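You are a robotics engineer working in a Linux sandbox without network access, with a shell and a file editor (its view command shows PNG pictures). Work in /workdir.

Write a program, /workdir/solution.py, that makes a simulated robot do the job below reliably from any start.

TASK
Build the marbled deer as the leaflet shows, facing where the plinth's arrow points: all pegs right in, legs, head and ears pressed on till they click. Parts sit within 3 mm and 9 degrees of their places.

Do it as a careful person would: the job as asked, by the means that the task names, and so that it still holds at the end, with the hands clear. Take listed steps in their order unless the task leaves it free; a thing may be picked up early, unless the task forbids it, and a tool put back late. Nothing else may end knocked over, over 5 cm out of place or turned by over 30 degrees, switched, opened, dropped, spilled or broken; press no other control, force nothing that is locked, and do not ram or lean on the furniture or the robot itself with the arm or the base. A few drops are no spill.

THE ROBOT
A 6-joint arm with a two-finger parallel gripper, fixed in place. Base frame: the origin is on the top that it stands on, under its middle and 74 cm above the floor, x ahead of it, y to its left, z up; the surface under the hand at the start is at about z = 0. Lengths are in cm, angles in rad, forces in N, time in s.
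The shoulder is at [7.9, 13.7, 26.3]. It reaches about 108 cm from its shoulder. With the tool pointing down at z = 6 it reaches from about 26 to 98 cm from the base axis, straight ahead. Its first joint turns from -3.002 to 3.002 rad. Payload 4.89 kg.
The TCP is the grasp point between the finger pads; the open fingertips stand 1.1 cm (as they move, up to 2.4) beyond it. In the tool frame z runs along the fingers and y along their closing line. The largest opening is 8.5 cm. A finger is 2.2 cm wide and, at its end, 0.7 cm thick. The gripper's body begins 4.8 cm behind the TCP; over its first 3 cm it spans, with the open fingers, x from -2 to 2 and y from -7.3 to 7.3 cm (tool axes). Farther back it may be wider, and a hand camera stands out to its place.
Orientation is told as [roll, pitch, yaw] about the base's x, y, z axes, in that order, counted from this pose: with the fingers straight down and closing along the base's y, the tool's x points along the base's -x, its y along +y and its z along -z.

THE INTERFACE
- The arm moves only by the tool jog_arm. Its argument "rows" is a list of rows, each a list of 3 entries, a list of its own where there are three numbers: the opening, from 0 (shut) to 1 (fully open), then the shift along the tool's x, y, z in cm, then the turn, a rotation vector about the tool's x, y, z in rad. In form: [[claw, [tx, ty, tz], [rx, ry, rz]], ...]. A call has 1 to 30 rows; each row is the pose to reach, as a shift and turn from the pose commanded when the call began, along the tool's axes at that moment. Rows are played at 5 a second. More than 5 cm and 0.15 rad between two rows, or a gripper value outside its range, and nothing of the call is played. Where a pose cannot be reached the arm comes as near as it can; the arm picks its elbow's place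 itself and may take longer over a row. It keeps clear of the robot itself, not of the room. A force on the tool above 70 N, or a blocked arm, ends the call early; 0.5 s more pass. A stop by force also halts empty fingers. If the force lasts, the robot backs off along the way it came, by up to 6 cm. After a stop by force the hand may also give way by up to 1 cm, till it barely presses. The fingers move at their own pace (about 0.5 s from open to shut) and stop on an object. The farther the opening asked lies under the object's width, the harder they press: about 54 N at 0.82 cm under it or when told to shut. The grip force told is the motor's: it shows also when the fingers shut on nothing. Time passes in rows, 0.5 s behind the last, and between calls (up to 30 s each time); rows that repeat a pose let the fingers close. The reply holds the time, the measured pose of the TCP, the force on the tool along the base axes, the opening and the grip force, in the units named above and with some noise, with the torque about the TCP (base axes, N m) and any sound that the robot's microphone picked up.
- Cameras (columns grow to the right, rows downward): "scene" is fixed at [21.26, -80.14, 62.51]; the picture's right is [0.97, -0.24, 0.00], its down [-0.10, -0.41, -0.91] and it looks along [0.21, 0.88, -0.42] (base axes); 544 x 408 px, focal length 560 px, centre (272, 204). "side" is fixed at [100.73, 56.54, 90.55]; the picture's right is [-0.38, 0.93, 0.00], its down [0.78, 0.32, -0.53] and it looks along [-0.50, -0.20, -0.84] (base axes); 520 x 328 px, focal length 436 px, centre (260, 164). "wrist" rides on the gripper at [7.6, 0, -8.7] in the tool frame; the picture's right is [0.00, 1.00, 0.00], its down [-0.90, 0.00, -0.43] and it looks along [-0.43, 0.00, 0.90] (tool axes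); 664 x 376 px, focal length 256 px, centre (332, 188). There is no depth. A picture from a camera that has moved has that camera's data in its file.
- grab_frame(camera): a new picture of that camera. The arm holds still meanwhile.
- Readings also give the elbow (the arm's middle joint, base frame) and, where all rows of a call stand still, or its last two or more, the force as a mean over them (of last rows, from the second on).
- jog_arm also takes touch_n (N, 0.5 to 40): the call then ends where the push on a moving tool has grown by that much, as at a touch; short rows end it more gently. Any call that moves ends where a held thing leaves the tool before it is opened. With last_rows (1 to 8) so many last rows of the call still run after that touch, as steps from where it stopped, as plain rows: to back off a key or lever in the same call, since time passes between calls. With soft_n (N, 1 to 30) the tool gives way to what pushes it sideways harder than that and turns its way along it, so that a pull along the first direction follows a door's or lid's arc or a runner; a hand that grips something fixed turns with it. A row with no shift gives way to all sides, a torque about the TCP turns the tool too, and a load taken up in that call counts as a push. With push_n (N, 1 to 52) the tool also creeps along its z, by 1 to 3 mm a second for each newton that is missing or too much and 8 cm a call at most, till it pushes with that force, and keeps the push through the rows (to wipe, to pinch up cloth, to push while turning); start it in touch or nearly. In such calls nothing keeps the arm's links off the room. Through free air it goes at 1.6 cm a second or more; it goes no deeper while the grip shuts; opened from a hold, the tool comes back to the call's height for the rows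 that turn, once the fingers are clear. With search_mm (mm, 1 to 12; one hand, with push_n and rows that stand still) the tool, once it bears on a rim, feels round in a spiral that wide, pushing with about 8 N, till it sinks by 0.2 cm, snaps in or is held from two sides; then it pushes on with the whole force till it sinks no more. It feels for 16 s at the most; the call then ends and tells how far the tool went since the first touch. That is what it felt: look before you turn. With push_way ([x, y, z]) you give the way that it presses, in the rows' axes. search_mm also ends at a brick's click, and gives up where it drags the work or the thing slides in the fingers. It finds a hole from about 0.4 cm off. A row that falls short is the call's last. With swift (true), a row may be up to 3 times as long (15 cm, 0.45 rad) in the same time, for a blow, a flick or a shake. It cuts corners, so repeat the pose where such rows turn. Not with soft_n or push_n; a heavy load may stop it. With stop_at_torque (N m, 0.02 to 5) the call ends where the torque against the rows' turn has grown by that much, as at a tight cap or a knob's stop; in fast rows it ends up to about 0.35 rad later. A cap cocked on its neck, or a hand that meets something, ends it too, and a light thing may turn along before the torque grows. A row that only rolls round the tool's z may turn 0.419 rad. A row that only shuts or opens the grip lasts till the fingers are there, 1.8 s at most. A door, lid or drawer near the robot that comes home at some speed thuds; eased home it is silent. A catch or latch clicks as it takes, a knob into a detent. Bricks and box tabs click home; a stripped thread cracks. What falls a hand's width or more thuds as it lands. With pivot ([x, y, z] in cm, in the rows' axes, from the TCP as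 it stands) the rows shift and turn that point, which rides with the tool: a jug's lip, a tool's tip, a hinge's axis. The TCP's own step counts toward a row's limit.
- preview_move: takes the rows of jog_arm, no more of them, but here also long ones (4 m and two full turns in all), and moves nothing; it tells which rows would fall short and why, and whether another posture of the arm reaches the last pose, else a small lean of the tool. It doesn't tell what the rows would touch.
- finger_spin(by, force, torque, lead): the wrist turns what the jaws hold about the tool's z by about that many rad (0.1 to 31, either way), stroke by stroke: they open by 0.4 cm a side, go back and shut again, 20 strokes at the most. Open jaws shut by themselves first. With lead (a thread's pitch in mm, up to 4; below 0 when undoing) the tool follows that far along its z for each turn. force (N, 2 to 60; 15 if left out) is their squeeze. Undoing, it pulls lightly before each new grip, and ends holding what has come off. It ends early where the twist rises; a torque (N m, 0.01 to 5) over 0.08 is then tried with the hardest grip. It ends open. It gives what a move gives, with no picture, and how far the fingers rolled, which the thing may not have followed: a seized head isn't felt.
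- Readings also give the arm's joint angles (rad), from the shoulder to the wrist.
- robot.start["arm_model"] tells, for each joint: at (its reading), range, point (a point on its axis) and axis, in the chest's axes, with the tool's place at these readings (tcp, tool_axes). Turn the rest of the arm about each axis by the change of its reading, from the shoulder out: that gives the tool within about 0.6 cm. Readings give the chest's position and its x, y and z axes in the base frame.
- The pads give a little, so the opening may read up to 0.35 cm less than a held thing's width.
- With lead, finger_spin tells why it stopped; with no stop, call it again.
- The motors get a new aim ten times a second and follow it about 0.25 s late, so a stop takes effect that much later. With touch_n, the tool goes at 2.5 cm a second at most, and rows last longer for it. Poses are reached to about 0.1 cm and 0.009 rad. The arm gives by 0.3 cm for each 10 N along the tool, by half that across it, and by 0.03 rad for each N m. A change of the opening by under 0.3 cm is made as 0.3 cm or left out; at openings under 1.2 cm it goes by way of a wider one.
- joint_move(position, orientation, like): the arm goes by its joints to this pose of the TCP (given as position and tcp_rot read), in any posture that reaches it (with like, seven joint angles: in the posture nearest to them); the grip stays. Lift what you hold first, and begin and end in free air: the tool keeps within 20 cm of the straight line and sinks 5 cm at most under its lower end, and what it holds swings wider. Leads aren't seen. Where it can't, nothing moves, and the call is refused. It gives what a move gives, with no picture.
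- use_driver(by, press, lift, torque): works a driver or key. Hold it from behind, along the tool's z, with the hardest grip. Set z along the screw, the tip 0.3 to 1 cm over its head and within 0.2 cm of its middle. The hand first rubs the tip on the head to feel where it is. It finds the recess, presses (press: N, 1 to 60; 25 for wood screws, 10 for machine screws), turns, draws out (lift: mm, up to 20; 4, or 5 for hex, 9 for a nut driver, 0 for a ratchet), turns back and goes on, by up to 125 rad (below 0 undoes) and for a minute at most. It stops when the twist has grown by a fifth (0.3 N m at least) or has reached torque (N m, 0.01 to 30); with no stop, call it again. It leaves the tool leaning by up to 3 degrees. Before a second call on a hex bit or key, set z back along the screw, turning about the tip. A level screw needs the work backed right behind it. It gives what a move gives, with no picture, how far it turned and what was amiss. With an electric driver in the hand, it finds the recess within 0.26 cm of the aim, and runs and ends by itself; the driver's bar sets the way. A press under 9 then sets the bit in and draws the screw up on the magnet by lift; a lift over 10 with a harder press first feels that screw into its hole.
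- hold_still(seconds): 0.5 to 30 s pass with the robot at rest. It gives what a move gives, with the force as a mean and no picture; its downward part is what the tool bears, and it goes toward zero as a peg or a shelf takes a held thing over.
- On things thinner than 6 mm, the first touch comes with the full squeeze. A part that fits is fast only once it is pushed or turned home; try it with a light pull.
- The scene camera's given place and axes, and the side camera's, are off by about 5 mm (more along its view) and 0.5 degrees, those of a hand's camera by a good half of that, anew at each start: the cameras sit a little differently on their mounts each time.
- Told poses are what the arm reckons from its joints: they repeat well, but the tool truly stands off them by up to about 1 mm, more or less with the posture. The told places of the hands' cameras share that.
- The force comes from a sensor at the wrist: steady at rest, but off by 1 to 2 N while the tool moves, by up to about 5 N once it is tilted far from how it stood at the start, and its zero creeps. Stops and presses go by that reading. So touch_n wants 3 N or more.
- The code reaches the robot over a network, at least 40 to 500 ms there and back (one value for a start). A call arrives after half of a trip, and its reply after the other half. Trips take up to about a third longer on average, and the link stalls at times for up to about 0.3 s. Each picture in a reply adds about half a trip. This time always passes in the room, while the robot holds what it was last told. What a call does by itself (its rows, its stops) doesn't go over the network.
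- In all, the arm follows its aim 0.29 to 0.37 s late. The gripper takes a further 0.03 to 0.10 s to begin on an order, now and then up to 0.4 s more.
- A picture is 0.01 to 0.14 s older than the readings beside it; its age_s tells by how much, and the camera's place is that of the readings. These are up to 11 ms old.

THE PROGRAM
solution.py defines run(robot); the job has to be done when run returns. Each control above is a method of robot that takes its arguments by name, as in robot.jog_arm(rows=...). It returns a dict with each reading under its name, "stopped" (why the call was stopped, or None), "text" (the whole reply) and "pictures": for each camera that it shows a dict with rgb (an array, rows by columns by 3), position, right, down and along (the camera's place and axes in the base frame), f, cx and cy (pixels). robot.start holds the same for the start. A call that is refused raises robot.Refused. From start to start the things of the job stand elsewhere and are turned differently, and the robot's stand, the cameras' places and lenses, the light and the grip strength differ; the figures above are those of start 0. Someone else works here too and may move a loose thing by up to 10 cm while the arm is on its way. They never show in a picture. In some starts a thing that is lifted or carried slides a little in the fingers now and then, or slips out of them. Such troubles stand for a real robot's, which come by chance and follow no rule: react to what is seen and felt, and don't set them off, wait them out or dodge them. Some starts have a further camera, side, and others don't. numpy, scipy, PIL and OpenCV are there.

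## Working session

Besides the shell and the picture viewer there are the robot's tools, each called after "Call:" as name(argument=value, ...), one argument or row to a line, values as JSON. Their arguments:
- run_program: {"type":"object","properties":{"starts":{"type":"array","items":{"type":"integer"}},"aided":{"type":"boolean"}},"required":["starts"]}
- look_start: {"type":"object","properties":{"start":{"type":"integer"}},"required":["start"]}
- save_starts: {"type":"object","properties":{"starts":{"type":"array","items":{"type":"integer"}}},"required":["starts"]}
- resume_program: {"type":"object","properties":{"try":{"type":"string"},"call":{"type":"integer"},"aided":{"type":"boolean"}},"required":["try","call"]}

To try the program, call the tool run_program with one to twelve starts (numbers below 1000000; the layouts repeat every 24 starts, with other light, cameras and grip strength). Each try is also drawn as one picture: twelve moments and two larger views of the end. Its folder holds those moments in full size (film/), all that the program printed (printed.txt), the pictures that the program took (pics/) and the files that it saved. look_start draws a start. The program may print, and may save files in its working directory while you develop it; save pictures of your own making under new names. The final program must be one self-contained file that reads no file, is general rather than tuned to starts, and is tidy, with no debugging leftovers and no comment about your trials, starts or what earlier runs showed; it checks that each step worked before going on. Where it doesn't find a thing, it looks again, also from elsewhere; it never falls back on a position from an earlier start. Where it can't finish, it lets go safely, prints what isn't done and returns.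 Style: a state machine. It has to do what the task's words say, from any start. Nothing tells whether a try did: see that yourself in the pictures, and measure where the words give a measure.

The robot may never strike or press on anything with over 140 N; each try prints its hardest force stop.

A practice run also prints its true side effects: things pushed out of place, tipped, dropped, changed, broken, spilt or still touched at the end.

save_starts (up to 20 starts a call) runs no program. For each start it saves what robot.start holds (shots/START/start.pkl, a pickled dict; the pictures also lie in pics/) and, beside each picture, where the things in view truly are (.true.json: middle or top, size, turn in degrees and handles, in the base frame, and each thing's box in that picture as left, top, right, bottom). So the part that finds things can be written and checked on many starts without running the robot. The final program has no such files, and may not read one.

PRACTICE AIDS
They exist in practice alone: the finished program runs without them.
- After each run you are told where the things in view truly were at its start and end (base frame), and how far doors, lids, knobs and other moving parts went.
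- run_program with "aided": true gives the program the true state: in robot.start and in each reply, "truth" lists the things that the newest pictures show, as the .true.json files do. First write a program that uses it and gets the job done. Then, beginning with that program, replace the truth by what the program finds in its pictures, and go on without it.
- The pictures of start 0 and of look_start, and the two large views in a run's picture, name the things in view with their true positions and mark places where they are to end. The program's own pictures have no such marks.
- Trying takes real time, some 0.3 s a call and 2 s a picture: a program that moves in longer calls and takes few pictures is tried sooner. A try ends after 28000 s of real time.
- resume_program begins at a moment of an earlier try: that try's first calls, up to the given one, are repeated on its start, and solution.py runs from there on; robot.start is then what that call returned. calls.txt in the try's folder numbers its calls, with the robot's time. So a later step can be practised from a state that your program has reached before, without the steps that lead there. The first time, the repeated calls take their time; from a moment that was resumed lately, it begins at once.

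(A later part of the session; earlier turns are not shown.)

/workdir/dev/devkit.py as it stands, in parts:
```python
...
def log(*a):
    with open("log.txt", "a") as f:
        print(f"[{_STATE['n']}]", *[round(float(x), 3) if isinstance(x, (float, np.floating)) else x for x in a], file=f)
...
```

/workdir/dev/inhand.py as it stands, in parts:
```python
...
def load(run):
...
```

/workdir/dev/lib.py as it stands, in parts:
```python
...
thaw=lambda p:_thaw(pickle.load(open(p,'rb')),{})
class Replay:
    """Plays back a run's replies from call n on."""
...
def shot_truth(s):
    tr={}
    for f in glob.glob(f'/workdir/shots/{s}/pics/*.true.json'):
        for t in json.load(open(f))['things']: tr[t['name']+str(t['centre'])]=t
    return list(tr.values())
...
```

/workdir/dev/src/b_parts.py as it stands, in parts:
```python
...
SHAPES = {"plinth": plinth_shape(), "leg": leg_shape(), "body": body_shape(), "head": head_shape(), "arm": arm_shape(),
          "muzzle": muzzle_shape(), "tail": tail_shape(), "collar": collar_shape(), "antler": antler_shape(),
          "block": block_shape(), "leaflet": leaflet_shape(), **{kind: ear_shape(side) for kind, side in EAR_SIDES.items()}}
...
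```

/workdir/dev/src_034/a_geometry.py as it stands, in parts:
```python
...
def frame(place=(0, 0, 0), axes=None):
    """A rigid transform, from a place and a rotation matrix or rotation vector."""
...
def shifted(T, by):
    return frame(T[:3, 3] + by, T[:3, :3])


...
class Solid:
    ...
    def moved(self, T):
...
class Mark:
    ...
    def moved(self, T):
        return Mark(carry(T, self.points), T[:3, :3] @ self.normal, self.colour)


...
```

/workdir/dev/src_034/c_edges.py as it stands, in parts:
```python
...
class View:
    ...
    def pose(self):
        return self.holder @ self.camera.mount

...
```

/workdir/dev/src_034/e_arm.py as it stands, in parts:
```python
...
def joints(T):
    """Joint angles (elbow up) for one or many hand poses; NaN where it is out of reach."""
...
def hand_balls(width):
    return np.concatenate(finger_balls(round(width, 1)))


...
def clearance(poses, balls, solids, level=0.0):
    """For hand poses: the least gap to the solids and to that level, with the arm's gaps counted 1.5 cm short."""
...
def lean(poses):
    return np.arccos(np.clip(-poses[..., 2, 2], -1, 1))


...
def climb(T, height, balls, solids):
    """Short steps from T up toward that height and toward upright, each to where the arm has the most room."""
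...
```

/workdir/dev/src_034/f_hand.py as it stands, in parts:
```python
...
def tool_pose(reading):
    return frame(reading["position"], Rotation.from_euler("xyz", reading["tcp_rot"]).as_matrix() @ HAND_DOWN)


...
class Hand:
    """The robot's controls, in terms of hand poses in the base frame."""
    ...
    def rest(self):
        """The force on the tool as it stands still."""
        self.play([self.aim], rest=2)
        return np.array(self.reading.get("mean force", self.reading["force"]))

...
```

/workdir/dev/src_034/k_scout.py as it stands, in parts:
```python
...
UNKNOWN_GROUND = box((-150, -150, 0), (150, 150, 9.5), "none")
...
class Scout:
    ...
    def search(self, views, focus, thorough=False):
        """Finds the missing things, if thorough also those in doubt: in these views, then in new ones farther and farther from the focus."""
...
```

View /tmp/pic.png

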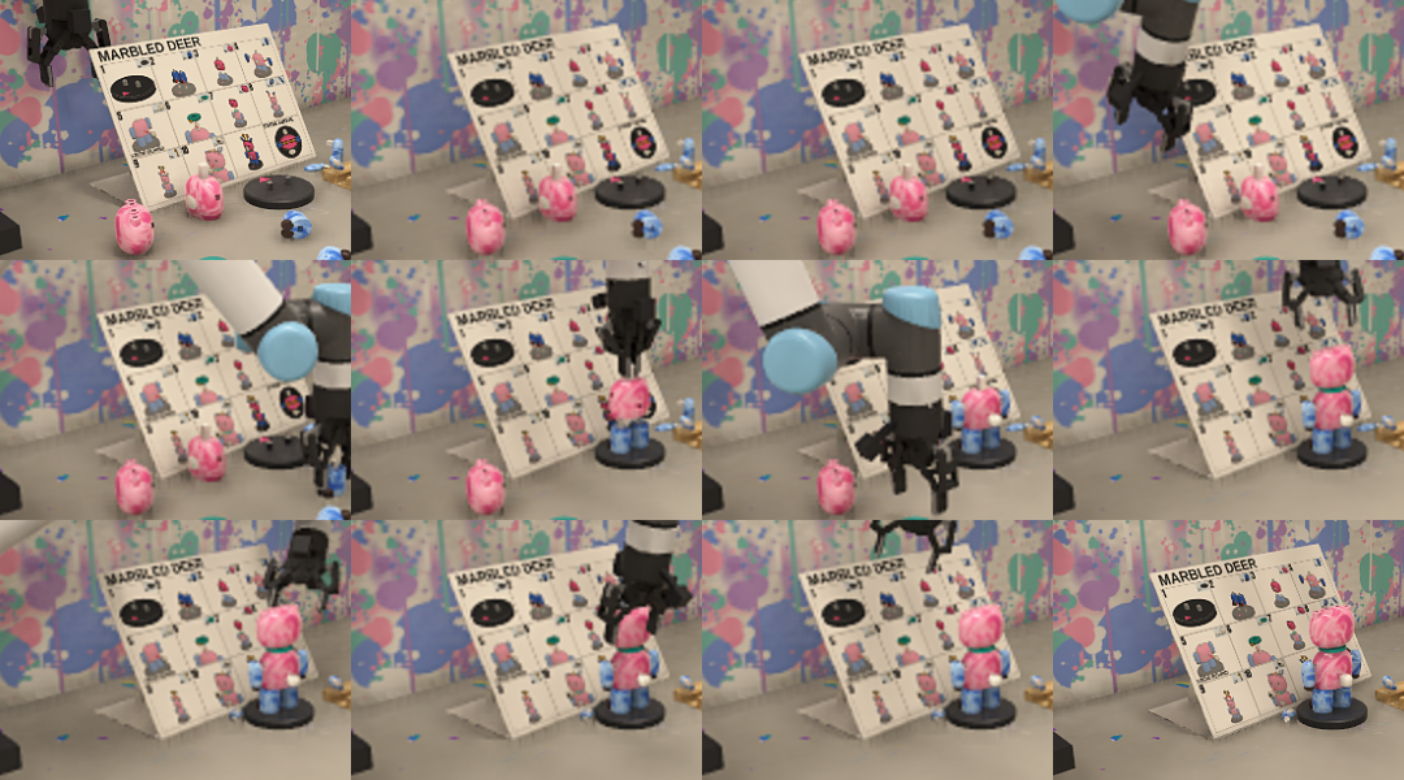

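```bash
cd /workdir; head -8 runs/035_start165/calls.log | cut -c1-220; ls runs | grep -E "start(21|45|69|93|117|141|165)$"; cat > /tmp/t1.py <<'E'
exec(open('/workdir/dev/lib.py').read())
rp=Replay('035_start165'); h=Hand(rp)
print(h.aim, joints(h.aim))
b=thaw(sorted(glob.glob('/workdir/runs/035_start165/k*.pkl'))[0])
print(b.table.leaflet.pose)
P=climb(h.aim,45,hand_balls(8.5),[UNKNOWN_GROUND])
L=frame((-5.3+(b.table.leaflet.pose[0,3]+3.1),60.0+(b.table.leaflet.pose[1,3]-59.6),0),Z*np.pi/2)
S=SHAPES['leaflet'].moved(L).solids
for p in P: print(p[:3,3],round(lean(p),2),clearance(p,hand_balls(8.5),S), joints(p))
cv2.imwrite('/tmp/pic.png',np.hstack([cv2.resize(rp.start['pictures'][c]['rgb'][:,:,::-1],(660,400)) for c in ('wrist','scene')]))
E
OMP_NUM_THREADS=1 python3 /tmp/t1.py
```

```text
[1] t=14.2 jog_arm 15 {'touch_n': 6} p=[-12.77, 36.53, 45.92] F=[-1.1, 1.0, 0.0] M=[-0.14, -0.15, 0.15] w=8.53 g=0.0  
[2] t=16.2 jog_arm 2  p=[-12.77, 36.52, 45.91] F=[-0.93, 1.22, -0.01] M=[-0.15, -0.13, 0.13] w=2.52 g=0.0  
[4] t=18.9 jog_arm 2  p=[-12.77, 36.53, 45.91] F=[-0.93, 1.27, -0.01] M=[-0.15, -0.15, 0.14] w=8.53 g=0.1  
[6] t=25.2 jog_arm 11  p=[-12.77, 36.53, 45.89] F=[-1.9, 1.5, -0.6] M=[-0.24, -0.2, 0.23] w=8.53 g=0.0  
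[8] t=31.1 jog_arm 20  p=[-12.78, 36.55, 45.88] F=[-1.1, 0.5, 0.3] M=[-0.06, -0.17, 0.14] w=8.53 g=0.0  
[9] t=33.6 jog_arm 7  p=[-12.77, 36.56, 45.9] F=[-0.8, 0.9, -0.3] M=[-0.15, -0.11, 0.13] w=8.53 g=0.0  
[11] t=39.4 jog_arm 20  p=[-12.79, 36.56, 45.9] F=[-1.0, 0.8, 0.5] M=[-0.06, -0.15, 0.14] w=8.53 g=0.0  
[12] t=41.9 jog_arm 7  p=[-12.79, 36.56, 45.92] F=[-1.5, 0.8, 0.4] M=[-0.09, -0.21, 0.19] w=8.53 g=0.0  
017_start45
020_start69
028_start141
035_start165
[[ -1.      0.002   0.    -12.76 ]
 [  0.002   1.      0.     36.58 ]
 [  0.      0.     -1.     21.92 ]
 [  0.      0.      0.      1.   ]] [ 1.713 -0.075  2.259  2.184  1.571  1.715]
[[-0.084 -0.996  0.006 -3.242]
 [ 0.996 -0.084  0.001 59.798]
 [-0.     0.006  1.     0.502]
 [ 0.     0.     0.     1.   ]]
[-12.76  36.58  21.92] 0.0 [-3.555] [ 1.713 -0.075  2.259  2.184  1.571  1.715]
[-11.56  37.78  19.92] 0.1 [-1.486] [1.672 0.016 2.208 2.124 1.561 1.674]
[-10.36  38.98  21.92] 0.2 [-1.215] [1.638 0.046 2.094 1.941 1.558 1.638]
[-9.16 40.18 23.92] 0.3 [-0.695] [1.608 0.09  1.976 1.766 1.56  1.608]
[-9.16 41.38 25.92] 0.32 [-0.574] [1.559 0.08  1.933 1.71  1.479 1.532]
[-10.36  40.18  27.92] 0.41 [-0.53] [1.584 0.099 1.854 1.552 1.47  1.555]
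[-11.56  38.98  29.92] 0.51 [0.383] [1.607 0.123 1.777 1.402 1.458 1.575]
[-12.76  37.78  31.92] 0.61 [2.024] [1.63  0.15  1.703 1.257 1.442 1.592]
[-12.76  36.58  33.92] 0.63 [2.909] [1.592 0.1   1.714 1.208 1.381 1.504]
[-12.76  36.58  35.92] 0.67 [3.12] [1.554 0.082 1.691 1.147 1.321 1.412]
[-12.76  36.58  37.92] 0.67 [2.997] [1.581 0.097 1.62  1.078 1.364 1.352]
[-12.76  36.58  39.92] 0.7 [3.275] [1.545 0.084 1.593 1.015 1.307 1.26 ]
[-12.76  36.58  41.92] 0.7 [3.211] [1.545 0.08  1.546 0.965 1.307 1.26 ]
[-12.76  36.58  43.92] 0.7 [3.187] [1.545 0.079 1.497 0.914 1.307 1.26 ]
[-12.76  36.58  45.92] 0.7 [3.204] [1.545 0.08  1.444 0.862 1.307 1.26 ]
```

View /tmp/pic.png

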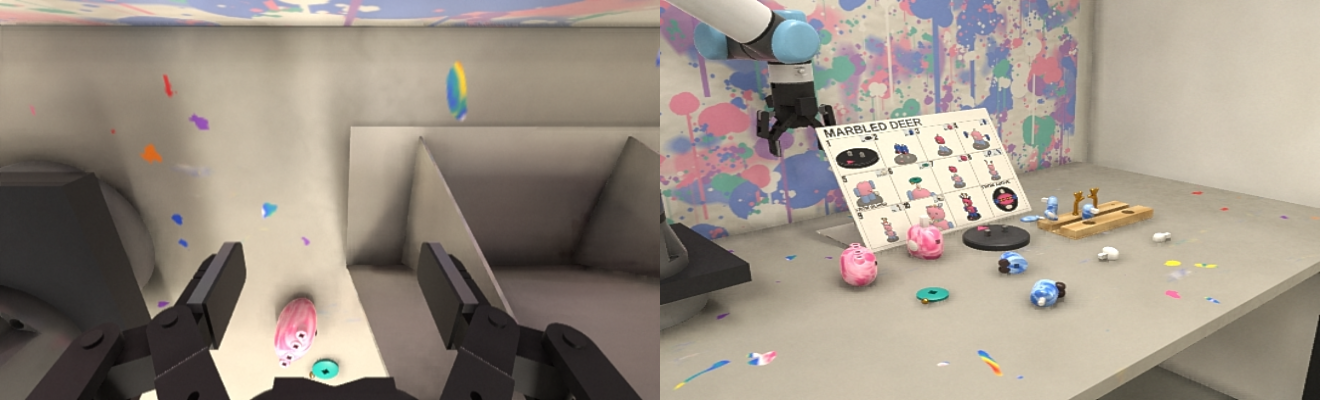

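```bash
cd /workdir; sed -n 1,130p dev/src/e_arm.py; cat > /tmp/t2.py <<'E'
exec(open('/workdir/dev/lib.py').read())
for s in range(24):
    f=f'/workdir/shots/{s}/start.pkl'
    if not os.path.exists(f): print(s,'none'); continue
    st=pickle.load(open(f,'rb')); T=tool_pose(st)
    P=climb(T,45,hand_balls(8.5),[UNKNOWN_GROUND]); P=np.array(P)
    up=[shifted(T,Z*u) for u in np.arange(0,45-T[2,3],4)]
    lf=[t for t in shot_truth(s) if t['name']=='leaflet']
    print(s,T[:3,3],'drift',round(np.linalg.norm((P[:,:2,3]-T[:2,3]),axis=1).max(),1),'lean',round(lean(P).max(),2),'up',clearance(up,hand_balls(8.5),[]).round(1), 'leaflet',lf and np.round(lf[0]['centre'][:2]))
E
OMP_NUM_THREADS=1 python3 /tmp/t2.py
```

```text
# ---------------------------------------------------------------- the arm's shape and reach

BASE = np.array([6.0, 0.0, 26.3])
UPPER_ARM, FOREARM, SIDE_STEP, WRIST_LINK, HAND_LENGTH = 42.5, 39.2, 13.4, 10.0, 24.2
JOINT_LOW = np.array([-2.5, -1.55, 0.2, -1.05, 0.33, -3.0])
JOINT_HIGH = np.array([2.12, 1.9, 2.78, 4.65, 2.8, 3.0])
HAND_DOWN = np.diag([-1.0, 1.0, -1.0])
FLANGE = np.array([[-1.0, 0, 0], [0, 0, 1], [0, 1, 0]])
FULL_WIDTH = 8.5
STAND = [box((-21, -20, 0), (16.5, 14.5, 10.2), "black"), box((-19.5, -19.5, 0), (-9.9, -11, 150), "black")]


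def about(axis, angles):
    return turn(np.asarray(angles)[..., None] * axis)


def joints(T):
    """Joint angles (elbow up) for one or many hand poses; NaN where it is out of reach."""
    R = T[..., :3, :3]
    wrist = T[..., :3, 3] - HAND_LENGTH * R[..., 2] - BASE
    with np.errstate(invalid="ignore"):
        out = np.sqrt(wrist[..., 0] ** 2 + wrist[..., 1] ** 2 - SIDE_STEP ** 2)
        q1 = np.arctan2(wrist[..., 1], wrist[..., 0]) - np.arctan2(SIDE_STEP, np.nan_to_num(out))
        R = about(Z, -q1) @ R
        q5 = np.arccos(np.clip(R[..., 1, 2], -1, 1))
        pitch = np.arctan2(-R[..., 0, 2], -R[..., 2, 2])
        x, z = out - WRIST_LINK * np.cos(pitch), wrist[..., 2] + WRIST_LINK * np.sin(pitch)
        q3 = np.arccos((x * x + z * z - UPPER_ARM ** 2 - FOREARM ** 2) / (2 * UPPER_ARM * FOREARM))
    q2 = np.arctan2(x, z) - np.arctan2(FOREARM * np.sin(q3), UPPER_ARM + FOREARM * np.cos(q3))
    roll = about(X, q5) @ about(Y, -pitch) @ R @ FLANGE.T
    return np.stack([q1, q2, q3, q2 + q3 - pitch, q5, np.arctan2(roll[..., 0, 2], roll[..., 0, 0])], -1)


def links(q):
    """For rows of joint angles: hand poses, and shoulder, elbow (two sides) and the three wrist points."""
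    swing, pitch = about(Z, q[:, 0]), about(Y, q[:, 1] + q[:, 2] - q[:, 3])
    elbow = about(Y, q[:, 1]) @ (UPPER_ARM * Z)
    wrist = elbow + about(Y, q[:, 1] + q[:, 2]) @ (FOREARM * Z)
    side = SIDE_STEP * Y
    points = np.stack([side + 0 * elbow, elbow + side, elbow, wrist, wrist + side, wrist + side + pitch @ (WRIST_LINK * X)], 1)
    points = BASE + points @ swing.transpose(0, 2, 1)
    T = np.tile(np.eye(4), (len(q), 1, 1))
    T[:, :3, :3] = swing @ pitch @ about(X, -q[:, 4]) @ about(Y, q[:, 5]) @ FLANGE
    T[:, :3, 3] = points[:, 5] + HAND_LENGTH * T[:, :3, 2]
    return T, points


def tip_reach(width):
    """How far the fingertips stand beyond the TCP: they swing forward as they close."""
    return np.sqrt(5.75 ** 2 - (width / 2 - 0.57) ** 2) - 3.3


@lru_cache(None)
def finger_balls(width):
    """Balls (x, y, z, radius) that fill the two pads, and those that fill the rest of the hand."""
    tip, half = tip_reach(width), width / 2
    pad = [(x, half + 0.35, tip - z, 0.35) for x in (-0.75, 0, 0.75) for z in (0.35, 0.9, 1.6, 2.4, 3.3)]
    pad += [(x, half + y, tip - 0.04, 0.05) for x in (-1.06, 1.06) for y in (0.05, 0.65)]
    rest = [(0, half + 0.7, tip - 1.3, 0.5), (0, half + 0.95, tip - 2.3, 0.75), (0, half + 1.4, tip - 3.5, 1.1), (0, half + 2.3, tip - 5.1, 1.2)]
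    for share in (0, 0.4, 0.8):
        y, z = (1 - share) * np.array([half + 0.75, tip - 4.45]) + share * np.array([1.3, -7.75])
        rest += [(x, y, z, 0.75) for x in (-1.25, 0, 1.25)]
    rest += [(0, half / 2 + 3.6, tip / 2 - 7.4, 1.7), (0, 2.0, -6.9, 2.0), (0, 2.4, -9.2, 2.7)]
    pad, rest = (np.r_[balls, np.array(balls) * [1, -1, 1, 1]] for balls in (pad, rest))
    body = [(0, 0, -6.9, 2.1), (8.1, 0, -9.7, 2.4), (5.5, 0, -11.2, 1.3), (-4.5, 0, -9.6, 2.8)]
    return pad, np.r_[rest, body, [(0, 0, z, 4.4) for z in (-12.5, -15.5, -18.5, -21.5)]]


def hand_balls(width):
    return np.concatenate(finger_balls(round(width, 1)))


def pad_shape(width):
    tip, solids = tip_reach(width), []
    for side in (-1, 1):
        inner, outer = side * (width / 2 + 0.034), side * (width / 2 + 0.7)
        corners = ((1.09, tip - 3.73), (1.09, tip - 0.56), (0.97, tip - 0.17), (0.69, tip))
        lines = [[(1.09, inner, tip - 0.56), (1.09, inner, tip - 3.73), X, -side * Y], [(1.09, outer, tip - 0.56), (1.09, outer, tip - 3.73), X, X],
                 [(1.09, inner, tip - 3.73), (1.09, outer, tip - 3.73), X, X]]
        points = [(u * x, y, z) for u in (-1, 1) for y in (inner, outer) for x, z in corners]
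        solids.append(Solid(points, "black", BOX_FACES, lines).at((-0.04, 0, 0)))
    return Shape(solids)


def finger_screens(width):
    """What the hand hides from its own camera."""
    tip = tip_reach(width)
    back = [(0.8, 0.7, 0.3), (0.8, 1.1, 0.7), (1.4, 2.1, 3.0), (1.4, 0.1, 3.7), (2.0, 3.3, 5.0), (2.0, 0.0, 4.2), (2.0, 3.3, 7.0), (2.0, 0.0, 7.0)]
    backs = [Solid([(u * x, side * (width / 2 + y), tip - z) for u in (-1, 1) for x, y, z in back], "black") for side in (-1, 1)]
    return pad_shape(width).solids + backs + [box((-2.1, -7.3, -8), (2.1, 7.3, -4.7), "black")]


def arm_screens(T):
    """The arm with its hand at T, as it shows in pictures; the hand itself comes last."""
    p = links(np.nan_to_num(joints(T))[None])[1][0]
    rods = [(BASE * [1, 1, 0.3], BASE, 9), (BASE, p[0], 8), (p[0], p[1], 7.5), (p[1], p[2], 7.5), (p[2], p[3], 6), (p[3], p[4], 6), (p[4], p[5], 6)]
    return STAND + [rod(a, b, radius, "black") for a, b, radius in rods] + [rod(p[5], carry(T, -3 * Z), 8, "black")]


def segment_gap(points, start, end):
    start, step = start[:, None], (end - start)[:, None]
    share = np.clip(((points - start) * step).sum(-1) / (step * step).sum(-1), 0, 1)
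    return np.linalg.norm(points - start - share[..., None] * step, axis=-1)


def ball_gaps(centres, radii, solids, level=0.0, enough=4.0):
    """The least gap between each row of balls and the solids or that level."""
    least = np.minimum((centres[..., 2] - radii).min(1) - level, enough)
    low, high = centres.min((0, 1)) - radii.max() - enough, centres.max((0, 1)) + radii.max() + enough
    for solid in solids:
        if (solid.middle + solid.radius < low).any() or (solid.middle - solid.radius > high).any():
            continue
        row, ball = np.nonzero(((centres - solid.middle) ** 2).sum(-1) < (solid.radius + radii + enough) ** 2)
        np.minimum.at(least, row, solid.gap(centres[row, ball]) - radii[ball])
    return least


def placed_balls(poses, balls):
    return balls[:, :3] @ poses[:, :3, :3].transpose(0, 2, 1) + poses[:, None, :3, 3]


def tip_height(poses, width):
    """How high the lowest corner of the fingertips stands."""
    up = poses[..., 2, :]
    return up[..., 3] + up[..., 2] * tip_reach(width) - 1.1 * np.abs(up[..., 0]) - (width / 2 + 0.7) * np.abs(up[..., 1])


def posture_margin(q):
    """How far, in cm, rows of joint angles keep the arm off itself; very low beyond the joints' ranges."""
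    valid = ((q >= JOINT_LOW) & (q <= JOINT_HIGH)).all(1)
0 [56.04  6.67 25.47] drift 0.0 lean 0.0 up [4. 4. 4. 4. 4.] leaflet []
1 [37.4  39.59 31.22] drift 0.0 lean 0.0 up [4. 4. 4. 4.] leaflet []
2 [-3.21 45.87 26.  ] drift 1.2 lean 0.2 up [ 2.9  1.2 -0.2 -1.1 -1.5] leaflet [-22.  46.]
3 [47.28 26.26 26.15] drift 0.0 lean 0.0 up [4. 4. 4. 4. 4.] leaflet []
4 [-3.77 59.94 27.52] drift 0.0 lean 0.0 up [4. 4. 4. 4. 4.] leaflet [-13.  48.]
5 [  5.76 -58.94  34.65] drift 1.2 lean 0.1 up [2.5 2.6 2.6] leaflet []
6 [33.14 39.85 27.87] drift 0.0 lean 0.0 up [4. 4. 4. 4. 4.] leaflet [20. 52.]
7 [26.88 50.4  31.32] drift 0.0 lean 0.0 up [4. 4. 4. 4.] leaflet []
8 [35.82 33.99 25.76] drift 0.0 lean 0.0 up [4.  4.  4.  3.7 3.3] leaflet [26. 54.]
9 [60.36 28.61 33.51] drift 0.0 lean 0.0 up [4. 4. 4.] leaflet []
10 [38.61 28.67 26.07] drift 1.2 lean 0.1 up [4.  3.6 2.4 1.6 1.2] leaflet []
11 [ 1.37 38.77 28.68] drift 3.8 lean 0.45 up [-4.8 -6.2 -7.1 -7.6 -7.6] leaflet [24. 57.]
12 [13.06 52.06 31.6 ] drift 0.0 lean 0.0 up [4. 4. 4. 4.] leaflet [32. 62.]
13 [37.03 39.18 34.12] drift 0.0 lean 0.0 up [4. 4. 4.] leaflet [23. 55.]
14 [ 59.32 -18.08  24.54] drift 0.0 lean 0.0 up [4. 4. 4. 4. 4. 4.] leaflet [62. 12.]
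15 [ 2.43 56.68 34.69] drift 0.0 lean 0.0 up [4. 4. 4.] leaflet [-14.  60.]
16 [ 42.12 -22.63  32.06] drift 0.0 lean 0.0 up [4. 4. 4. 4.] leaflet [ 52. -12.]
17 [ 28.04 -37.65  34.66] drift 0.0 lean 0.0 up [4. 4. 4.] leaflet [ 55. -22.]
18 [38.22 20.08 34.68] drift 1.7 lean 0.2 up [1.  0.9 0.8] leaflet []
19 [39.2  18.64 30.46] drift 1.7 lean 0.2 up [1.8 1.6 1.5 1.5] leaflet [54. 23.]
20 [-12.43  54.64  34.91] drift 0.0 lean 0.0 up [3.4 3.2 3. ] leaflet [-9. 65.]
21 [25.55 49.91 29.56] drift 0.0 lean 0.0 up [4. 4. 4. 4.] leaflet [-5. 60.]
22 [50.17 18.56 30.86] drift 0.0 lean 0.0 up [4. 4. 4. 4.] leaflet [74.  3.]
23 [58.94 33.   34.84] drift 0.0 lean 0.0 up [4. 4. 4.] leaflet []
```

```bash
cd /workdir; cat dev/eargrips.py | head -40; cat > /tmp/t3.py <<'E'
import glob,re
for d in sorted(glob.glob('/workdir/runs/03[135]_*')):
    L=open(d+'/log.txt').read().split('\n'); step=''; cur=None; out=[]
    for l in L[:2500]:
        m=re.match(r'\[(\d+)\] (.*)',l)
        if not m: continue
        n,t=int(m[1]),m[2]
        if t.startswith('====='): step=t[6:15].strip()
        if t.startswith('inspect'): rest=re.search(r'\[(.*?)\]',t)[1]
        if 'ear' not in step: continue
        if t.startswith('grasp'):
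            if cur: out.append(cur)
            g=re.match(r'grasp (\S+) width (\S+) line (\[.*?\]) along (\[.*?\]) lean (\S+)',t)
            cur=f"{n:4d} {step[0]} c{g[1]} w{g[2][:4]} l{re.sub(' +',' ',g[3])} a{re.sub(' +',' ',g[4])} L{g[5][:4]} up[{' '.join(rest.split()[:3])}]"
        elif cur:
            if t.startswith('touched'): cur+=' T'
            if t.startswith('gripped'): cur+=' g'+t.split()[1]
            if t=='SLID': cur+=' SLID'
            if t.startswith('probe'): cur+=' p'
            if t.startswith('TROUBLE'): cur+=f' X{n}:'+t.split()[1]+'/'+t.split()[-5]; out.append(cur); cur=None
            elif t.startswith('CHECK'): cur+=' OK'; out.append(cur); cur=None
    if cur: out.append(cur)
    for o in out:
        if ' X' in o: print(d[-12:-9],d[-3:],o)
E
python3 /tmp/t3.py | cut -c1-170
```

```text
import sys,glob,re
for run in sys.argv[2:]:
  for d in sorted(glob.glob(f'/workdir/runs/{run}*')):
    cur=None; name=''; rows=[]
    for l in open(d+'/log.txt'):
        n,t=l.strip().split(' ',1) if ' ' in l.strip() else ('','')
        if t.startswith('====='): name=' '.join(t.split()[1:-1])
        if sys.argv[1] not in name: continue
        if t.startswith('inspect'): up=re.search(r'\[.*?\]',t)[0]
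        if t.startswith('grasp'): cur=[d[-9:],n,name[:1],re.sub(r'\s+',' ',up+t[5:]).replace('width','w')]; rows.append(cur)
        if t.startswith('gripped') and cur: cur.append('G'+t.split()[1])
        if t.startswith('SLID') and cur: cur.append('slid')
        if t.startswith('TROUBLE') and cur: cur.append('!'+t.split()[1]+':'+' '.join(t.split()[3:6])); cur=None
        if t.startswith('CHECK') and cur: cur.append('OK'); cur=None
    for r in rows: print(*r)
031 133  582 r c5.8 w2.09 l[ 0.7 -0.1 0.7] a[-0.1 -1. -0.1] L0.11 up[0.21 0.98 0.08] T g-0.099 X595:aim/slipped
031 133  647 r c8.9 w2.09 l[ 0.7 -0.1 0.7] a[-0.2 -1. 0.1] L0.12 up[0.2 0.98 0.08] T g-0.099 X663:aim/no
031 136  622 r c5.4 w2.09 l[ 0.7 -0.1 0.7] a[ 0.4 -0.8 -0.5] L0.76 up[0.17 0.98 0.07] T g-0.099 X632:pick/no
031 140  826 r c5.3 w2.05 l[ 0.7 -0.2 0.6] a[-0.2 -1. -0.2] L0.08 up[0.21 0.97 0.08] T g-0.058 X838:aim/slipped
031 140  914 r c5.3 w2.05 l[-0.7 0.2 -0.6] a[-0.2 -1. -0.2] L0.06 up[0.21 0.97 0.09] T g-0.098 X922:pick/slipped
031 146  583 l c6.8 w2.09 l[ 0.7 -0.1 -0.7] a[-0.6 -0.6 -0.5] L0.93 up[0.15 0.97 -0.2] T g-0.069 SLID X595:aim/slipped
033 147  537 l c1.7 w2.05 l[ 0.7 0.2 -0.6] a[ 0.3 -1. -0. ] L0.09 up[-0.22 0.97 0.09] T g-0.058 X550:set_down/slipped
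033 147  597 l c7.9 w2.09 l[-0.7 -0.1 0.7] a[-0.4 -0.8 -0.5] L0.77 up[-0.21 0.97 0.09] T g-0.059 X610:aim/slipped
033 147  960 r c5.8 w2.05 l[ 0.7 -0.2 0.6] a[-0.2 -1. -0.2] L0.07 up[0.21 0.97 0.09] T g-0.098 X970:pick/no
033 149  684 r c3.5 w2.11 l[0.7 0. 0.7] a[-0. -1. 0.] L0.23 up[0.21 0.97 0.1] T g-0.114 X695:set_down/slipped
033 149  863 r c4.3 w2.09 l[0.7 0.1 0.7] a[-0.3 0.9 0.2] L0.29 up[0.13 -0.99 0.04] T g-0.659 X871:pick/right
033 151  567 r c2.0 w2.09 l[ 0.7 -0.1 0.7] a[-0.1 -1. -0.1] L0.10 up[0.19 0.98 0.09] T g-0.099 X577:set_down/to
033 152  520 r c7.4 w2.09 l[ 0.7 -0.1 0.7] a[ 0.3 -0.9 -0.4] L0.59 up[0.19 0.98 0.08] T g-0.099 X532:aim/slipped
033 152  588 r c3.2 w2.05 l[-0.7 0.2 -0.6] a[-0.2 -1. -0.2] L0.06 up[0.22 0.97 0.11] T g-0.098 X596:pick/slipped
033 154  460 l c5.3 w5.18 l[-0.5 -0. -0.9] a[ 0.2 -1. -0.1] L0.00 up[-0.22 0.97 0.09] g-1.09 X466:pick/left
033 154  511 l c8.6 w5.17 l[-0.6 -0. -0.8] a[ 0.2 -1. -0.1] L0.00 up[-0.23 0.97 0.1] g-1.145 X517:pick/left
033 154  586 l c6.3 w2.05 l[ 0.7 0.2 -0.6] a[ 0.1 -1. -0.3] L0.23 up[-0.21 0.97 0.1] T g-0.608 X594:pick/left
033 154  688 r c5.2 w2.05 l[ 0.7 -0.2 0.6] a[-0.2 -1. -0.2] L0.06 up[0.19 0.98 0.09] T g-0.088 X706:aim/no
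033 154  883 r c4.6 w2.05 l[-0.7 0.2 -0.6] a[-0.2 -1. -0.2] L0.07 up[0.23 0.97 0.1] T g-0.088 X900:aim/not
033 170  109 r c4.9 w5.16 l[-0.6 0. 0.8] a[-0.2 -1. -0.1] L0.00 up[0.18 0.98 0.08] g-0.015 X564:choose/ear
035 155  103 r c1.5 w2.09 l[ 0.7 -0.1 0.7] a[-0.1 -1. -0.1] L0.09 up[0.18 0.98 0.08] T g-0.949 X110:pick/right
035 155  692 l c6.4 w2.09 l[-0.7 -0.1 0.7] a[-0.4 -0.8 -0.5] L0.77 up[-0.22 0.97 0.11] T g-0.069 X700:pick/slipped
035 156  798 l c3.6 w2.09 l[ 0.7 0.1 -0.7] a[ 0.1 -1. -0.1] L0.14 up[-0.23 0.97 0.09] T g-0.849 X806:pick/left
035 156  879 l c6.8 w2.09 l[ 0.7 -0.1 -0.7] a[-0.6 -0.6 -0.5] L0.93 up[0.14 0.97 -0.2] T g-0.069 SLID X891:aim/slipped
035 156 1017 r c3.5 w2.05 l[ 0.7 -0.2 0.6] a[-0.3 -1. -0. ] L0.11 up[0.19 0.98 0.08] T g-0.858 X1025:pick/right
035 156 1110 r c5.3 w2.09 l[ 0.7 -0.1 0.7] a[ 0.4 -0.8 -0.5] L0.77 up[0.19 0.98 0.07] T g-0.099 X1124:aim/slipped
035 156 1197 r c9.4 w2.09 l[ 0.7 -0.1 0.7] a[ 0.4 -0.8 -0.5] L0.76 up[0.19 0.98 0.08] T g-0.099 X1209:aim/slipped
035 156 1252 r c12.0 w2.09 l[ 0.7 -0.1 0.7] a[ 0.5 -0.6 -0.6] L0.94 up[0.2 0.98 0.08] T g-0.099 X1263:aim/slipped
035 158  453 l c6.2 w2.09 l[ 0.7 0.1 -0.7] a[ 0.1 -1. -0.1] L0.15 up[-0.24 0.97 0.11] T g-0.049 X471:aim/slipped
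035 161  506 l c6.0 w2.05 l[-0.7 -0.2 0.6] a[ 0.1 -1. -0.3] L0.24 up[-0.21 0.97 0.1] T g-0.788 X514:pick/left
035 162  536 l c7.5 w2.09 l[-0.7 -0.1 0.7] a[ 0.2 -1. 0.1] L0.14 up[-0.21 0.97 0.09] T g-0.099 X558:insert/slipped
035 162  606 l c8.7 w5.16 l[0.5 0. 0.9] a[-0.2 -1. 0.1] L0.11 up[0.14 0.97 -0.2] T g0.002 X624:set_down/slipped
035 162  665 l c7.5 w2.05 l[ 0.7 0.2 -0.6] a[ 0.1 -1. -0.3] L0.25 up[-0.23 0.97 0.1] T g-0.888 X673:pick/left
035 162  757 r c6.3 w2.09 l[ 0.7 -0.1 0.7] a[ 0. -1. -0.2] L0.24 up[0.18 0.98 0.08] T g-0.099 X774:aim/made
035 162  855 r c4.5 w2.09 l[-0.7 -0.1 -0.7] a[ 0.3 0.9 -0.4] L0.58 up[0.13 -0.99 0.03] T g-0.099 X866:aim/slipped
035 163  517 l c6.0 w2.05 l[ 0.7 0.2 -0.6] a[ 0.1 -1. -0.3] L0.24 up[-0.21 0.97 0.1] T g-0.068 SLID X531:aim/slipped
035 165  494 l c5.1 w2.05 l[-0.7 -0.2 0.6] a[ 0.3 -1. -0. ] L0.10 up[-0.21 0.97 0.09] T g-0.058 p p X538:insert/slipped
035 166  585 l c6.6 w2.05 l[ 0.7 0.2 -0.6] a[-0.4 -0.6 -0.7] L0.95 up[-0.24 0.97 0.1] T g-0.938 X592:pick/left
```

```bash
cd /workdir; cat dev/drops.py; echo ------; cat dev/drops3.py
```

```text
"""drops.py KIND N SEED : quasi-static drops on the block; which of them have a grasp or a push"""
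exec(open('/workdir/dev/lib.py').read())
kind,N,seed=sys.argv[1],int(sys.argv[2]),int(sys.argv[3]); rng=np.random.default_rng(seed)
name={'antler':'left antler','left ear':'left ear','tail':'tail','muzzle':'muzzle','arm':'left arm','collar':'collar','leg':'left leg'}[kind]
def cloud(shape):
    P=[]
    for s in shape.solids:
        p=s.points[rng.permutation(len(s.points))[:60]]; a,b=p[rng.integers(len(p),size=(2,200))]; t=rng.random((200,1))
        q=a*t+b*(1-t); P+=[p,q[np.argsort(-s.gap(q))[:60]]]
    return np.concatenate(P)
sh=HULLS[kind]; P=cloud(sh); com=np.average([s.middle for s in sh.solids],0,[np.prod(np.ptp(s.points,axis=0)) for s in sh.solids])
B=SHAPES['block'].solids
def ok(T):
    q=carry(T,P); return q[:,2].min()>0 and min(s.gap(q).min() for s in B)>0
def drop():
    T=frame((rng.uniform(-11,11),rng.uniform(-6,6),8),Rotation.random(random_state=rng.integers(1e9)).as_matrix())@frame(-com)
    while ok(shifted(T,-Z*.1)): T=shifted(T,-Z*.1)
    for size in [.15]*700+[.05]*500+[.015]*300:
        c=carry(T,com); d=rng.normal(size=3)*size; d[2]=-abs(d[2])*.4-.15*np.linalg.norm(d[:2])
        U=frame(c+d,rng.normal(size=3)*size*.4)@frame(-c)@T
        if ok(U): T=U
    return T
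runs=sorted(glob.glob('/workdir/runs/031_*'))
for i in range(N):
    d=runs[rng.integers(len(runs))]; b=thaw(sorted(glob.glob(f"{d}/k*{name.replace(' ','_')}.pkl"))[-1]); t=b.table
    b.step=[s for s in STEPS if s.name==name][0]; b.failed=[]; block=t.like('block')[0]
    part=[x for x in t.things if x.kind==kind][0]; L=drop(); part.pose=block.pose@L; part.snags=part.stopovers=0; b.part=part
    if min(s.gap(carry(part.pose,P)).min() for s in t.solids(part) if s.colour!='wood')<0: continue
    log=lambda *a:None; t0=time.time(); st=b.plan(); out=st.__name__+(' direct' if b.stop is None else ' stop')+f' {b.options[0].cost:.1f}' if b.options else 'nudge'
    solids=t.solids(part); later=solids+t.growth(b.step); sw=sweeps(part,block,solids,later,t.plinth[:3,3])
    if not b.options: out+=' sweep' if sw else ' shove' if next(shoves(part,solids,later,t.plinth[:3,3]),None) is not None else ' NONE'
    print(d[-3:],kind,'at',carry(L,com).round(1),'down',(-L[2,:3]).round(1),'under',round(underside(kind,L),2),out,'sweeps',len(sw),round(time.time()-t0),flush=True)
    pickle.dump((d,L),open(f'/tmp/drop_{kind[-3:]}_{seed}_{i}.pkl','wb'))
------
"""re-evaluates saved drops"""
exec(open('/workdir/dev/lib.py').read())
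t0=time.time(); print(len(grasps('antler')),time.time()-t0)
log=lambda *a:None
for f in sys.argv[1:]:
    f=f'/tmp/drop_{f}.pkl'
    d,L=pickle.load(open(f,'rb')); kind={'ler':'antler','ear':'left ear','ail':'tail','zle':'muzzle','arm':'arm','lar':'collar','leg':'leg'}[f.split('_')[1]]
    name={'antler':'left antler','left ear':'left ear','tail':'tail','muzzle':'muzzle','arm':'left arm','collar':'collar','leg':'left leg'}[kind]
    b=thaw(sorted(glob.glob(f"{d}/k*{name.replace(' ','_')}.pkl"))[-1]); t=b.table
    b.step=[s for s in STEPS if s.name==name][0]; block=t.like('block')[0]; b.failed=[]
    part=[x for x in t.things if x.kind==kind][0]; part.pose=block.pose@L; part.snags=part.stopovers=0; b.part=part
    t0=time.time(); st=b.plan(); out=st.__name__+(' direct' if b.stop is None else ' stop')+f' {b.options[0].cost:.1f} w{b.options[0].width:.2f}' if b.options else 'nudge'
    solids=t.solids(part); later=solids+t.growth(b.step); t1=time.time()
    if not b.options: out+=' sweep' if next(iter(sweeps(part,block,solids,later,t.plinth[:3,3])),None) else ' shove' if next(shoves(part,solids,later,t.plinth[:3,3]),None) is not None else ' NONE'
    print(f[10:-4],d[-3:],carry(L,part.shape.middle).round(1),out,round(t1-t0),round(time.time()-t1),flush=True)
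```

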